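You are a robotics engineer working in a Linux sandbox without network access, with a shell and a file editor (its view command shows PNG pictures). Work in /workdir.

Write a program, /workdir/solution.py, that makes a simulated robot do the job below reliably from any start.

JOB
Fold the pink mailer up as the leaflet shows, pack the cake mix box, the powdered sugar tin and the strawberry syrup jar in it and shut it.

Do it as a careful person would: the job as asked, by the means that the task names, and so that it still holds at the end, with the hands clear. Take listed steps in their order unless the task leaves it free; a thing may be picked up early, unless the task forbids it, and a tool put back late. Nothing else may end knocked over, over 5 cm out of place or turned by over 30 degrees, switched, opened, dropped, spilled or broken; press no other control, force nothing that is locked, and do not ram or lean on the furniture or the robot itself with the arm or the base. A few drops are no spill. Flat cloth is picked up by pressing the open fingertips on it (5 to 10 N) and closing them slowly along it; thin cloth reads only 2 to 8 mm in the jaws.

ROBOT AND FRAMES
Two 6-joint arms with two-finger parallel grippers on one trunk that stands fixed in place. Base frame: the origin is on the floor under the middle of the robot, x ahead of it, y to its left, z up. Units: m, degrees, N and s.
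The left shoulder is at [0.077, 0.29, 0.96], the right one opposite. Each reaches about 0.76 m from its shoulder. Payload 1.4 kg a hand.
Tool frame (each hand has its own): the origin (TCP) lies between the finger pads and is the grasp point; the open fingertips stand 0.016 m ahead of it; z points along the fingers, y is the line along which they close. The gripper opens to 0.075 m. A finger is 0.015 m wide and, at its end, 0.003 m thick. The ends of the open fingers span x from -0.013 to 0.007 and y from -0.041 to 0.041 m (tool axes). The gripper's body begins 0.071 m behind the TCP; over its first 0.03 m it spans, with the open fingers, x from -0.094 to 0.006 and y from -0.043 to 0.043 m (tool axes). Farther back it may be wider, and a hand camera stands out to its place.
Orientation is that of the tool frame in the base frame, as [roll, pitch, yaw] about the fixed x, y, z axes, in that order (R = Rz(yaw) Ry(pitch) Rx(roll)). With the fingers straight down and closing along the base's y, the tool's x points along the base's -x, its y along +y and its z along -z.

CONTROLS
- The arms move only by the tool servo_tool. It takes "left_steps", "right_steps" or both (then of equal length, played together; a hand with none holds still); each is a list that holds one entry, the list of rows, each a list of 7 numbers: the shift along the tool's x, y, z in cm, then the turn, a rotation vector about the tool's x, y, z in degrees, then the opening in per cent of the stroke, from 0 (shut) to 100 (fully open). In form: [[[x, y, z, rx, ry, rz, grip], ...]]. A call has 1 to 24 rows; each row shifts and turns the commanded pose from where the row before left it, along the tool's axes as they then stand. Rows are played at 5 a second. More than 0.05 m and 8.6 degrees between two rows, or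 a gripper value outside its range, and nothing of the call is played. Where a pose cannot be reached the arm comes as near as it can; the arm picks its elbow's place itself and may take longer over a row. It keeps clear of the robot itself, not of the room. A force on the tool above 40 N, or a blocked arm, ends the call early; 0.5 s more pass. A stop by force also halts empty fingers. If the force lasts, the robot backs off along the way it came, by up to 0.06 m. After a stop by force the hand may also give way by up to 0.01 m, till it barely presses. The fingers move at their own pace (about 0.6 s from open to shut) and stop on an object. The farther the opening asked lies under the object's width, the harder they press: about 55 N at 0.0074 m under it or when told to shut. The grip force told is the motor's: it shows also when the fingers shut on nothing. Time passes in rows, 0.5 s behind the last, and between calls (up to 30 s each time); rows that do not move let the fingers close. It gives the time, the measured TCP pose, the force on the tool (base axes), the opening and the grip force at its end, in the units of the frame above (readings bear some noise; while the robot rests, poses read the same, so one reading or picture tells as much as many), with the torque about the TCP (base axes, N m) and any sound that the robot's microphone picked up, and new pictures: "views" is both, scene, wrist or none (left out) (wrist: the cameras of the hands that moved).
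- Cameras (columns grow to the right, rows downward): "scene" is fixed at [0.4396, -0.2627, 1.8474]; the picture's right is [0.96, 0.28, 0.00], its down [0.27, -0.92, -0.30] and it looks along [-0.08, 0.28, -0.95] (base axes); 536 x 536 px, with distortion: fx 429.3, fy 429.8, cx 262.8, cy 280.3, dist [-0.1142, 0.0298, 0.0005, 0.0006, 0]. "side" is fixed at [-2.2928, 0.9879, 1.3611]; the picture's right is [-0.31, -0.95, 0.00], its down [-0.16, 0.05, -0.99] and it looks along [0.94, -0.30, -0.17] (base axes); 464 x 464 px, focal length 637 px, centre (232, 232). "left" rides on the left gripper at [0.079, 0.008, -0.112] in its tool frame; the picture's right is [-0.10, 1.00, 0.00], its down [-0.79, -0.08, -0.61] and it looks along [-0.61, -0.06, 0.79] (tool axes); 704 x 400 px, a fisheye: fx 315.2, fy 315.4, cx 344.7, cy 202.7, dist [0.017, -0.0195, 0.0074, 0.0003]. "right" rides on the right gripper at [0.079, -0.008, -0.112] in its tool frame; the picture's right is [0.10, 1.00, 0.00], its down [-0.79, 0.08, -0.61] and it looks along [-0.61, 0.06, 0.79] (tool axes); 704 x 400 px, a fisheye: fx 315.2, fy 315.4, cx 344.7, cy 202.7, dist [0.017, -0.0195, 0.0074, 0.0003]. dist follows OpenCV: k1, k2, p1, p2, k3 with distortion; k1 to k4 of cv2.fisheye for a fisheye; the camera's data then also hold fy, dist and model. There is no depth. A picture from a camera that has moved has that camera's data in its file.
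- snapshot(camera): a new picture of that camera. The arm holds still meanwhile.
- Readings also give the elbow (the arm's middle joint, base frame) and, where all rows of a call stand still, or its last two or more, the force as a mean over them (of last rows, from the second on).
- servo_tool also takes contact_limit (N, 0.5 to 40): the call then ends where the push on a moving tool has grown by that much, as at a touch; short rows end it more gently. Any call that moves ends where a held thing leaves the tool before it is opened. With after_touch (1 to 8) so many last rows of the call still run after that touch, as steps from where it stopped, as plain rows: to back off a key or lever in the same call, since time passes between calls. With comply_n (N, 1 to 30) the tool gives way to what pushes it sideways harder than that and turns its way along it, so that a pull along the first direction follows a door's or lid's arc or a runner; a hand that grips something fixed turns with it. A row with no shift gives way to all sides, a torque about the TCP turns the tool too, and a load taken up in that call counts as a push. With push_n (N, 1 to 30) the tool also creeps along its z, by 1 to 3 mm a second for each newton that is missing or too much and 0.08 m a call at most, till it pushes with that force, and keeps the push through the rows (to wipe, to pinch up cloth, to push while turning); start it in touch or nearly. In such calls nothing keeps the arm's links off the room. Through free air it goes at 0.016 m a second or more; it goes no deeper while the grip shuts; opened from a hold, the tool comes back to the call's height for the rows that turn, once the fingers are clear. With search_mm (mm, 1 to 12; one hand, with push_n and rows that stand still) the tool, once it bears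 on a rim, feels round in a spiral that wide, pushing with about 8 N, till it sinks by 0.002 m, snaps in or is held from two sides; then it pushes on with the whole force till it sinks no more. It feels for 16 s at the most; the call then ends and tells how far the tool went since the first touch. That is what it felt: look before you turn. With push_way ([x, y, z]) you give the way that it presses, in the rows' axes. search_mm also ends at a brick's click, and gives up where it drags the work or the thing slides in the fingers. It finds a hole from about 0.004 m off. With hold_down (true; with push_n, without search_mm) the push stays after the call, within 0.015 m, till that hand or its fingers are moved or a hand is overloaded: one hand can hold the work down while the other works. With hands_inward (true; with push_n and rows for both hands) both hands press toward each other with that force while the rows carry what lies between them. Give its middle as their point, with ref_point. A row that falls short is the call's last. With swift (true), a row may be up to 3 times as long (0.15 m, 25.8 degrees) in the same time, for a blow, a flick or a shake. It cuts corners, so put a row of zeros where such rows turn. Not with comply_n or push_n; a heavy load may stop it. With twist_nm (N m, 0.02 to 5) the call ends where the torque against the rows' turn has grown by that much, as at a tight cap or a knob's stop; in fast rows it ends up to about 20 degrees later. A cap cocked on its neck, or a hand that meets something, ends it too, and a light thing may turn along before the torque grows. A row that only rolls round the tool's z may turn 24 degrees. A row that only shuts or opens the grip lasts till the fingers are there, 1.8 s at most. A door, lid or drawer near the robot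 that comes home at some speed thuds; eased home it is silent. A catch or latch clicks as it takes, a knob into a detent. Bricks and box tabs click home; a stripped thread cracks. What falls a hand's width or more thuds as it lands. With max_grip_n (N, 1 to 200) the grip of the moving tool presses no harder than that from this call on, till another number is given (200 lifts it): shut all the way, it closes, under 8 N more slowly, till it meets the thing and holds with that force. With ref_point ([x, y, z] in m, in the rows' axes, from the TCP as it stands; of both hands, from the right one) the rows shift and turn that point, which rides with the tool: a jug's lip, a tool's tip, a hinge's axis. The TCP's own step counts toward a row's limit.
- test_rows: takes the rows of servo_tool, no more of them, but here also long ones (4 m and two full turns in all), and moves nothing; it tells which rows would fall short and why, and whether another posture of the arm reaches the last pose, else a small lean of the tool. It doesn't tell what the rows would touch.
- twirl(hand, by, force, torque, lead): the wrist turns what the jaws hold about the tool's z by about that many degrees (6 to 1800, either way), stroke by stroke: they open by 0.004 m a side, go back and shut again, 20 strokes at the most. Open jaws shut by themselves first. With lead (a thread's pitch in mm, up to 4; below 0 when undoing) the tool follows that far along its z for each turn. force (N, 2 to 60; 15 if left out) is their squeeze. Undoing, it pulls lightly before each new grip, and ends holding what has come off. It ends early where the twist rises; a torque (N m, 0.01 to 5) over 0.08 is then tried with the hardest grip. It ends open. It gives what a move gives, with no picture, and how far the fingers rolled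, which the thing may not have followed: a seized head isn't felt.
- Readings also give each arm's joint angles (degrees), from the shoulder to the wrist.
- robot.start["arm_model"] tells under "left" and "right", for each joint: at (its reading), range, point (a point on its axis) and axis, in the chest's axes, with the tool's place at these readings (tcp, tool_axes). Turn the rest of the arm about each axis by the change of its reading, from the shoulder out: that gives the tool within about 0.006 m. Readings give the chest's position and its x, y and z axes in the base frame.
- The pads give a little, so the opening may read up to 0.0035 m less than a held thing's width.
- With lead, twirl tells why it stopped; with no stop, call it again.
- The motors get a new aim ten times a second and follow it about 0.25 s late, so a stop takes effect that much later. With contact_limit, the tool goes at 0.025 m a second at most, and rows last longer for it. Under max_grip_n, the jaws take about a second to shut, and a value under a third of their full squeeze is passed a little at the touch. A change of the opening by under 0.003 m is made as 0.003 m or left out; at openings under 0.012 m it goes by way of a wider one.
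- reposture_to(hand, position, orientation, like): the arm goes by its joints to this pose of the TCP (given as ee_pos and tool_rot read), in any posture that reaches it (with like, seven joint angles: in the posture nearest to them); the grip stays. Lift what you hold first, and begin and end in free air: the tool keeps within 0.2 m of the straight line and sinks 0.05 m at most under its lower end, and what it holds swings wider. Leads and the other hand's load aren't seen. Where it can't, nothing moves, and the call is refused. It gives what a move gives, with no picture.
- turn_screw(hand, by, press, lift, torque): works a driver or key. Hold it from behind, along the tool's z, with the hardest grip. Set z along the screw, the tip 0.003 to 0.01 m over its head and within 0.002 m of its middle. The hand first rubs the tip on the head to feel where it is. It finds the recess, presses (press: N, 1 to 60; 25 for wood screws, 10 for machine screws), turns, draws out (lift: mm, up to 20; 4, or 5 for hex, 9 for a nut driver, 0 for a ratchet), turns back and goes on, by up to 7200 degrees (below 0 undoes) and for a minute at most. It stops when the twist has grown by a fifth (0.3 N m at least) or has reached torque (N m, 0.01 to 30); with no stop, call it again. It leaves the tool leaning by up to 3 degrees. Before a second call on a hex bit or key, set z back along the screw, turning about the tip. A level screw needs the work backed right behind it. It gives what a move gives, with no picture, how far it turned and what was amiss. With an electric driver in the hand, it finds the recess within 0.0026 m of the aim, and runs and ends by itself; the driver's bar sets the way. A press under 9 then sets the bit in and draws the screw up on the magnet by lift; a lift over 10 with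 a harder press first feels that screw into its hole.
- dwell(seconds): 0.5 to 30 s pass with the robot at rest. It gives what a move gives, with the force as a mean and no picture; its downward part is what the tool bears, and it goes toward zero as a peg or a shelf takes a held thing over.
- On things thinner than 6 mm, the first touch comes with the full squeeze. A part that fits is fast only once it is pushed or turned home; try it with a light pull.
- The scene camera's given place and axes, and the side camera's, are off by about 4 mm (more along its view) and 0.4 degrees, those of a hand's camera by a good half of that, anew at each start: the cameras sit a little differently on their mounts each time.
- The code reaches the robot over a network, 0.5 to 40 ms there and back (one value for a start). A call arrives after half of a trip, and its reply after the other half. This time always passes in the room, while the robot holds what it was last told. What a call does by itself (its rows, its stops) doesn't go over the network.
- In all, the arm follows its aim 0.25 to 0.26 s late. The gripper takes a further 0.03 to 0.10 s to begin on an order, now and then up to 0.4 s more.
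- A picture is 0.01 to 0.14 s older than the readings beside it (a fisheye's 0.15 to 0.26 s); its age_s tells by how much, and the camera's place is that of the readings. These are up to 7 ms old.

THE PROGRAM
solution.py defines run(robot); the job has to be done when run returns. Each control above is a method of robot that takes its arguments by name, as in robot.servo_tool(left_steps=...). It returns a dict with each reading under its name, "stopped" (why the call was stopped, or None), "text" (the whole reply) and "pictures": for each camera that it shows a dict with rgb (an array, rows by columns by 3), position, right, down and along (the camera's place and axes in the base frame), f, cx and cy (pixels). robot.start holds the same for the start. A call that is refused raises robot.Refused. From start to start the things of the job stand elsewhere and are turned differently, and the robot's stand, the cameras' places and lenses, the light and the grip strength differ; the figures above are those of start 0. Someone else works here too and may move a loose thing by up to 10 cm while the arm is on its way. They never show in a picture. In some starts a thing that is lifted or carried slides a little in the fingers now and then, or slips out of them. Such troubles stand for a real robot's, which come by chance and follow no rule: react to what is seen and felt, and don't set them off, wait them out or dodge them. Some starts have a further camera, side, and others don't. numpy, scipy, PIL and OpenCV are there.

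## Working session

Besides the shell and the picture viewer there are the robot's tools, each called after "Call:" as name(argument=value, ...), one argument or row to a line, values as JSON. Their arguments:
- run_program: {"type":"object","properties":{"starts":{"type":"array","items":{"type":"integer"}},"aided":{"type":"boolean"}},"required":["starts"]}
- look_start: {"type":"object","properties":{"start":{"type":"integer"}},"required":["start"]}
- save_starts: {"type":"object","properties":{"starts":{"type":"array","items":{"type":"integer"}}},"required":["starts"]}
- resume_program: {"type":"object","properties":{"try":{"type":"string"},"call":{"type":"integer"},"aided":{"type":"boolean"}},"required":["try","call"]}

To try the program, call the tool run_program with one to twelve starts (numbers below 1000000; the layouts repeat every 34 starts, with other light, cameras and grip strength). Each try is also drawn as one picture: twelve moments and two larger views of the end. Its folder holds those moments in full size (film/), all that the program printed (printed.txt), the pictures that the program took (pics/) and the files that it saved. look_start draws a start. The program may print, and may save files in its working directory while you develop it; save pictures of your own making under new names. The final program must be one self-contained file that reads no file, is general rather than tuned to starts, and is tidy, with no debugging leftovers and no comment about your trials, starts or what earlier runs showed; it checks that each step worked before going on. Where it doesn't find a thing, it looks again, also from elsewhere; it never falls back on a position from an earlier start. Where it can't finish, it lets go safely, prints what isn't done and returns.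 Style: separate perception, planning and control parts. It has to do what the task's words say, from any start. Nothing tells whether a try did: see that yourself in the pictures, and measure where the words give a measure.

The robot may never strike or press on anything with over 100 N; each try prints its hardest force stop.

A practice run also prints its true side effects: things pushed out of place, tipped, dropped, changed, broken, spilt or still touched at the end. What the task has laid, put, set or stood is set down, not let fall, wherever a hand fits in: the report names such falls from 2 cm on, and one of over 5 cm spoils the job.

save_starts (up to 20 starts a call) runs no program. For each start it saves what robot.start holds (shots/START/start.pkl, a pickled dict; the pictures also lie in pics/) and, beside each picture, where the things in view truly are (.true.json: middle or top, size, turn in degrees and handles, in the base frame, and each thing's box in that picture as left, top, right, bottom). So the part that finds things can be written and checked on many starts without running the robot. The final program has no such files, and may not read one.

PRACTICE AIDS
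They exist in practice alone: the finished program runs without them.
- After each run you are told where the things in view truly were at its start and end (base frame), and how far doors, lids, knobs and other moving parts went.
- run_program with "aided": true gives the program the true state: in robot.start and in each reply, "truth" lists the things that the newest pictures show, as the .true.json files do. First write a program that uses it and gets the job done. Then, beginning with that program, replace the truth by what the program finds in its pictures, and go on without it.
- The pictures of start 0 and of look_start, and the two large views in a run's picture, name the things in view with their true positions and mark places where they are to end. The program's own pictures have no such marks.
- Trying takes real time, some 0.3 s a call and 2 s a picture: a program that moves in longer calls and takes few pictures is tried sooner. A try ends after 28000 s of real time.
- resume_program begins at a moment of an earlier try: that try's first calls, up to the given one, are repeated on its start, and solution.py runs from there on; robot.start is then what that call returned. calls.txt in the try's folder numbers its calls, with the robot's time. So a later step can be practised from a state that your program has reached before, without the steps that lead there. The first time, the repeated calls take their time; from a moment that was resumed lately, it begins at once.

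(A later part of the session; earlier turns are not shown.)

```bash
cd /workdir && wc -l src/*.py && ls tools dev runs | head -150
```

```text
   116 src/a_geometry.py
   127 src/b_robot.py
   125 src/c_mailer.py
   451 src/d_perception.py
    71 src/e_eyes.py
   251 src/f0_planning.py
   444 src/f1_steps.py
    97 src/g_stands.py
   207 src/i_control.py
   395 src/j_moves.py
   186 src/k_job.py
  2470 total
dev:
__pycache__
body.py
core.py
flat.py
kin.py
lab.py
layouts.py
leaflets.pkl
s29a.pkl
sk.py
src_old
vis.py

runs:
003_start29
004_start29
004_start63
005_start29
006_start29
007_start29
008_start29
009_start29
010_start29
011_start29
012_start29
013_start29
014_start29
015_start29
016_start29
017_start29
018_start29
019_start29
020_start29
020_start4
021_start29
022_start29
023_start29
024_start16
025_start16
026_start16
027_start16
028_start16
029_start16
030_start16
031_start16
032_start16
033_start16
034_start16
035_start16
036_start16
037_start16
038_start16
039_start16
040_start16
041_start16
042_start16
043_start16
044_start16
045_start16
046_start16
047_start16
048_start16
049_start16
050_start16
051_start16
052_start16
053_start16
054_start16
055_start16
056_start16
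057_start16
058_start16
059_start16
060_start16
061_start16
062_start16
063_start16
064_start16
065_start16
066_start16
067_start16
068_start16
069_start16
070_start16
071_start16
072_start22
072_start30

tools:
__pycache__
build.py
cam.py
cmap.py
crop.py
dry.py
ed.py
exp
fitcol.py
fmap.py
fric.py
fshow.py
log
mont.py
packs.py
topall.py
wrench.py
```

```bash
cd /workdir && cat src/a_geometry.py src/b_robot.py src/c_mailer.py
```

```text
"""Fold the pink mailer as its leaflet shows, pack the three goods in it and shut it.

Parts: geometry, models of robot and mailer, perception, planning, control, the steps of the job.
Lengths are in millimetres and angles in degrees, except for joint angles (radians).
"""
import re
from copy import copy
from dataclasses import dataclass, field, replace
from heapq import heappop, heappush
from itertools import product

import cv2
import numpy as np
from scipy.optimize import least_squares
from scipy.spatial import ConvexHull
from scipy.spatial.distance import cdist
from scipy.spatial.transform import Rotation


class Trouble(Exception):
    """A step could not be done as planned."""


# ---------------------------------------------------------------------------------------------
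# Geometry
# ---------------------------------------------------------------------------------------------

def cos(a):
    return np.cos(np.radians(a))


def sin(a):
    return np.sin(np.radians(a))


def wrap(a):
    return (a + 180) % 360 - 180


def rx(a):
    c, s = cos(a), sin(a)
    return np.array([[1, 0, 0], [0, c, -s], [0, s, c]])


def ry(a):
    c, s = cos(a), sin(a)
    return np.array([[c, 0, s], [0, 1, 0], [-s, 0, c]])


def rz(a):
    c, s = cos(a), sin(a)
    return np.array([[c, -s, 0], [s, c, 0], [0, 0, 1]])


def turn(vector):
    """The rotation matrix of a rotation vector."""
    return cv2.Rodrigues(np.radians(np.asarray(vector, float)))[0]


def turn_vector(R):
    return Rotation.from_matrix(R).as_rotvec(degrees=True)


def frame(R=None, p=(0, 0, 0)):
    T = np.eye(4)
    T[:3, 3] = p
    if R is not None:
        T[:3, :3] = R
    return T


def shift(x=0, y=0, z=0):
    return frame(None, (x, y, z))


def about(R, point):
    """The motion that turns by R about a point."""
    point = np.asarray(point, float)
    return frame(R, point - R @ point)


def inverse(T):
    return frame(T[:3, :3].T, -T[:3, :3].T @ T[:3, 3])


def apply(T, points):
    return np.asarray(points, float) @ T[:3, :3].T + T[:3, 3]


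def carried(poses, points):
    """The points as they ride with each of the poses."""
    return points @ poses[:, :3, :3].transpose(0, 2, 1) + poses[:, None, :3, 3]


def poses_of(places, z):
    """Upright poses at a height, for places that are given as (x, y, heading)."""
    return np.array([frame(rz(a), (x, y, z)) for x, y, a in places])


def place_of(pose):
    return np.r_[pose[:2, 3], heading(pose)]


def heading(T):
    return np.degrees(np.arctan2(T[1, 0], T[0, 0]))


def blend(A, B, t):
    R = A[:3, :3] @ turn(turn_vector(A[:3, :3].T @ B[:3, :3]) * t)
    return frame(R, A[:3, 3] * (1 - t) + B[:3, 3] * t)


def apart(A, B):
    """Distance and angle between two poses."""
    c = (np.trace(A[:3, :3].T @ B[:3, :3]) - 1) / 2
    return np.linalg.norm(A[:3, 3] - B[:3, 3]), np.degrees(np.arccos(np.clip(c, -1, 1)))
# ---------------------------------------------------------------------------------------------
# Model of the robot
# ---------------------------------------------------------------------------------------------

HANDS = ('left', 'right')
OTHER = {'left': 'right', 'right': 'left'}
MOUNT = {'left': np.array([60., 300, 960]), 'right': np.array([60., -300, 960])}
UPPER_ARM, FOREARM, WRIST = 264, np.array([245., 0, 60]), 74
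FLANGE_TO_TOOL = np.array([[0, 0, 1.], [0, 1, 0], [-1, 0, 0]])
WRIST_TO_TCP = np.array([44, 0, 166.3])
LOW = np.radians([-148, -88, -88, -88, -88, -118])
HIGH = np.radians([148, 118, 85, 88, 88, 118])
DOWN = np.diag([-1., 1, -1])
CAMERA = np.array([79., 0, -112])       # in the tool frame
OPEN = 75
TABLE = 740
PLATE = np.array(list(product((20, 60, 100, 140), range(-360, 361, 40), [860], [24])))      # balls on the trunk's plate


def links(hand, q):
    """Frames of the shoulder, the elbow, the forearm's end, the two wrist links and the tool."""
    a = np.degrees(q)
    R = rz(a[0])
    shoulder = MOUNT[hand] + 20 * R[:, 0]
    upper = R @ ry(a[1])
    elbow = shoulder + UPPER_ARM * upper[:, 2]
    fore = upper @ ry(a[2])
    end = elbow + fore @ FOREARM
    pitched = fore @ ry(a[3])
    centre = end + WRIST * pitched[:, 0]
    yawed = pitched @ rz(a[4])
    tool = yawed @ rx(a[5]) @ FLANGE_TO_TOOL
    return [frame(R, shoulder), frame(upper, elbow), frame(fore, end), frame(pitched, end),
            frame(yawed, centre), frame(tool, centre + tool @ WRIST_TO_TCP)]


def forward(hand, q):
    return links(hand, q)[-1]


def joints_for(hand, T):
    """Joint angles for a tool pose, and the room (degrees) that they leave to the limits."""
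    R = T[:3, :3]
    centre = T[:3, 3] - R @ WRIST_TO_TCP - MOUNT[hand]
    swing = np.arctan2(centre[1], centre[0])
    W = rz(-np.degrees(swing)) @ R @ FLANGE_TO_TOOL.T
    pitch = np.arctan2(-W[2, 0], W[0, 0])
    x, z = np.hypot(centre[0], centre[1]) - 20 - WRIST * np.cos(pitch), centre[2] + WRIST * np.sin(pitch)
    fore, span = np.linalg.norm(FOREARM), np.hypot(x, z)
    bend = np.arccos(np.clip((span ** 2 - UPPER_ARM ** 2 - fore ** 2) / (2 * UPPER_ARM * fore), -1, 1))
    shoulder = np.arctan2(x, z) - np.arctan2(fore * np.sin(bend), UPPER_ARM + fore * np.cos(bend))
    elbow = bend - np.arctan2(FOREARM[0], FOREARM[2])
    q = np.array([swing, shoulder, elbow, pitch - shoulder - elbow,
                  np.arcsin(np.clip(W[1, 0], -1, 1)), np.arctan2(-W[1, 2], W[1, 1])])
    return q, min(room_of(q), 7 + (UPPER_ARM + fore - span - 8) * 0.9)


def room_of(q):
    """Degrees to the nearest joint limit, a stretched elbow included."""
    return np.degrees(min((q - LOW).min(), (HIGH - q).min(), q[2] + np.arctan2(FOREARM[0], FOREARM[2]) - 0.2))


def joint_axes(hand, chain):
    """The direction of each joint's axis, and a point on it."""
    axes = np.array([chain[0][:3, 2], chain[0][:3, 1], chain[0][:3, 1], chain[0][:3, 1], chain[3][:3, 2], chain[4][:3, 0]])
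    return axes, np.array([MOUNT[hand]] + [chain[i][:3, 3] for i in (0, 1, 2, 4, 4)])


def jacobian(hand, q):
    """Shift (mm) and turn (rad) of the tool for each radian of each joint."""
    chain = links(hand, q)
    axes, points = joint_axes(hand, chain)
    return np.vstack([np.cross(axes, chain[5][:3, 3] - points).T, axes.T])


def weight_torques(hand, q):
    """The torque (N mm) of the arm's own weight on each joint."""
    chain = links(hand, q)
    axes, points = joint_axes(hand, chain)
    centres = np.array([chain[1][:3, 3], chain[2][:3, 3], chain[4][:3, 3], apply(chain[5], (-40, 0, -100))])
    borne = 9.8 * np.array([1.25, .97, .4, .7]) * (np.arange(4) >= np.array([0, 0, 1, 2, 3, 3])[:, None])
    levers = borne @ centres - borne.sum(1)[:, None] * points
    return levers[:, 0] * axes[:, 1] - levers[:, 1] * axes[:, 0]


def tip(y=0.0):
    """A point between the fingertips, in the tool frame."""
    return np.array([-3, y, 16.])


# Balls that cover an arm: link, centre, radius, and the finger that it rides on. The first ones,
# up to HAND_BALLS, lie within the finer outline of hand_points.
BALLS = np.array(
    [[5, x, s * y, z, r, s] for s in (1, -1)
     for x, y, z, r in [(-4, 4, 4, 8), (-12, 12, -24, 10), (-11, 24, -62, 14), (-93, 22, -61, 13)]] +
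    [[5, -59, 45, -95, 14, 0], [5, -59, -45, -95, 14, 0], [5, 92, 0, -122, 16, 0], [5, 36, 0, -115, 13, 0],
     [5, -42, 0, -135, 30, 0], [4, 0, 0, 0, 38, 0], [3, 10, 0, 0, 54, 0], [3, 71, 0, 66, 41, 0],
     [2, -50, 0, -8, 40, 0], [2, -100, 0, -10, 33, 0], [2, -160, 0, -10, 34, 0], [2, -245, 0, -60, 45, 0]], float)
HAND_BALLS = 8
RADII = BALLS[:, 4]


def balls(chain, width):
    F = np.array(chain)[BALLS[:, 0].astype(int)]
    local = BALLS[:, 1:4] + np.outer(BALLS[:, 5], (0, width / 2, 0))
    return np.einsum('kij,kj->ki', F[:, :3, :3], local) + F[:, :3, 3]


def _finger_points():
    points = []
    for z in (16, 8, 0, -9, -18, -28, -38, -48, -58):
        back = np.interp(-z, [-16, 38, 50], [-9, -57, -90])
        flare = np.interp(-z, [-16, 0, 20, 42, 58], [3, 7, 14, 28, 33])
        points += [(x, y, z) for x in np.linspace(back, 3, int((3 - back) / 12) + 1) for y in (0, flare)]
    return np.array(points)


FINGER = _finger_points()
PALM = np.array([(x, y, z) for x in np.linspace(-94, 5, 9) for y in np.linspace(-1, 1, 9) for z in (-62, -88)])


def hand_points(width):
    """Points on the two fingers and, after them, on the gripper's body, in the tool frame."""
    finger = FINGER + (0, width / 2, 0)
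    palm = PALM * (1, 55, 1)
    palm[::2, 1] *= max(1, (width / 2 + 33) / 55)
    return np.vstack([finger, finger * (1, -1, 1), palm])
# ---------------------------------------------------------------------------------------------
# Model of the mailer
# Its frame lies on the table under the middle of the base: x to the right, y toward the lid.
# A side is 1 (right) or -1 (left). A crease's angle is 0 when flat and 90 in the finished box.
# ---------------------------------------------------------------------------------------------

CARD = 3
SIDES = (1, -1)


@dataclass
class Panel:
    parent: object
    crease: tuple       # a point on the crease, in the flat blank
    outward: float      # heading from the crease to the free edge
    length: float
    outline: list


def _panels():
    def both(half):
        return half + [(-x, y) for x, y in half[::-1]]

    panels = {
        'base': Panel(None, (0, 0), 0, 0, both([(108.2, -66.5), (108.2, 66.5)])),
        'front': Panel('base', (0, -66.5), -90, 73, both([(1, -128.5), (7, -131), (11, -139.2), (105, -139.2), (105, -66.5)])),
        'back': Panel('base', (0, 66.5), 90, 73, both([(105, 66.5), (105, 139.4)])),
        'lid': Panel('back', (0, 139.4), 90, 130, both([(97, 139.4), (97, 269.5)])),
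        'flap': Panel('lid', (0, 269.5), 90, 66.5, both([(92, 269.5), (92, 320), (88, 330), (78, 336)]))}
    for s in SIDES:
        for name, parent, crease, length, outline in [
                ('front ear', 'front', (105, -100), 62,
                 [(105, -137.5), (141, -135.5), (167, -121), (167, -74), (164, -70), (105, -70)]),
                ('back ear', 'back', (105, 100), 62,
                 [(105, 70), (164, 70), (167, 74), (167, 121), (141, 135.5), (105, 137.5)]),
                ('outer', 'base', (108.2, 0), 73, [(108.2, -66.8), (181.3, -66.8), (181.3, 66.8), (108.2, 66.8)]),
                ('rim', ('outer', s), (181.3, 0), 6.7, [(181.3, -66.8), (188, -63), (188, 63), (181.3, 66.8)]),
                ('inner', ('rim', s), (188, 0), 71,
                 [(188, -63), (259, -60), (259, -46), (262, -44), (262, -24), (259, -22),
                  (259, 22), (262, 24), (262, 44), (259, 46), (259, 60), (188, 63)]),
                ('wing', 'lid', (97, 218), 64,
                 [(97, 141), (117, 149), (133, 159.5), (146, 174), (161, 197), (161, 240), (97, 262)])]:
            panels[name, s] = Panel(parent, (s * crease[0], crease[1]), 90 - 90 * s, length,
                                    [(s * x, y) for x, y in outline[::s]])
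    return panels


PANELS = _panels()
NAMES = list(PANELS)


def edge_lines(outline, count=12):
    """Lines (a, b, c) round an outline's hull; a x + b y + c is how far a point lies outside of each."""
    lines = ConvexHull(outline).equations
    return np.resize(lines, (count, 3))


def outside(points, edges):
    """How far points lie outside of an outline that is given by its lines."""
    return (points[..., :2] @ edges[:, :2].T + edges[:, 2]).max(-1)


EDGES = np.array([edge_lines(p.outline) for p in PANELS.values()])


@dataclass
class Mailer:
    pose: np.ndarray
    angles: dict = field(default_factory=dict)

    def angle(self, name):
        return self.angles.get(name, 0.0)

    def bent(self, angles):
        return Mailer(self.pose, {**self.angles, **angles})

    def frames(self):
        """For each panel, the motion from its place in the flat blank to its place in the room."""
        frames = {}
        for name, p in PANELS.items():
            frames[name] = frames.get(p.parent, self.pose)
            if self.angle(name):
                axis = np.array([sin(p.outward), -cos(p.outward), 0])
                frames[name] = frames[name] @ about(turn(axis * self.angle(name)), (*p.crease, CARD / 2))
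        return frames

    def crease(self, name):
        """A frame under a crease, fixed to the parent panel: x along it, the flat panel toward -y."""
        p = PANELS[name]
        return self.frames()[p.parent] @ frame(rz(p.outward + 90), (*p.crease, 0))


class Block:
    """An upright box or cylinder; its frame lies in the middle of its foot."""

    def __init__(self, name, pose, size, round_=False):
        self.name, self.pose, self.size, self.round = name, pose, np.array(size, float), round_
        turns = np.arange(0, 360, 30)
        self.outline = self.size[:2] / 2 * (np.c_[cos(turns), sin(turns)] if round_ else [(1, 1), (-1, 1), (-1, -1), (1, -1)])
        self.edges = edge_lines(self.outline)
        self.packed = None      # its pose in the mailer's frame, once it is in there

    def at(self, pose):
        return Block(self.name, pose, self.size, self.round)

    def corners(self):
        return apply(self.pose, [(x, y, z) for z in (0, self.size[2]) for x, y in self.outline])

    def ring(self, height):
        """Points round the outline at a height, and their outward normals."""
        if self.round:
            turns = np.arange(0, 360, 12)
            normals = np.c_[cos(turns), sin(turns), 0 * turns]
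            return normals * self.size / 2 + (0, 0, height), normals
        points = np.vstack([np.linspace(a, b, int(np.sqrt(np.linalg.norm(b - a))) + 2)[1:-1]
                            for a, b in zip(self.outline, np.roll(self.outline, -1, 0))])
        normals = np.trunc(points / self.size[:2] * 2.001)
        return np.c_[points, np.full(len(points), height)], np.c_[normals, np.zeros(len(points))]


BOARD = Block('board', shift(560, -200, TABLE), (260, 160, 12))
GOODS = [Block('cake', np.eye(4), (54, 105, 28)), Block('tin', np.eye(4), (55, 55, 28), True), Block('jar', np.eye(4), (45, 45, 43), True)]
LEAFLET = Block('leaflet', frame(rz(-70), (750, 350, TABLE)), (424, 170, 265))
SHEET = frame(rx(60), (0, -85, 0))      # the leaflet's face, in its frame
LID_FOOT = 33       # the height at which the jar's lid begins
```

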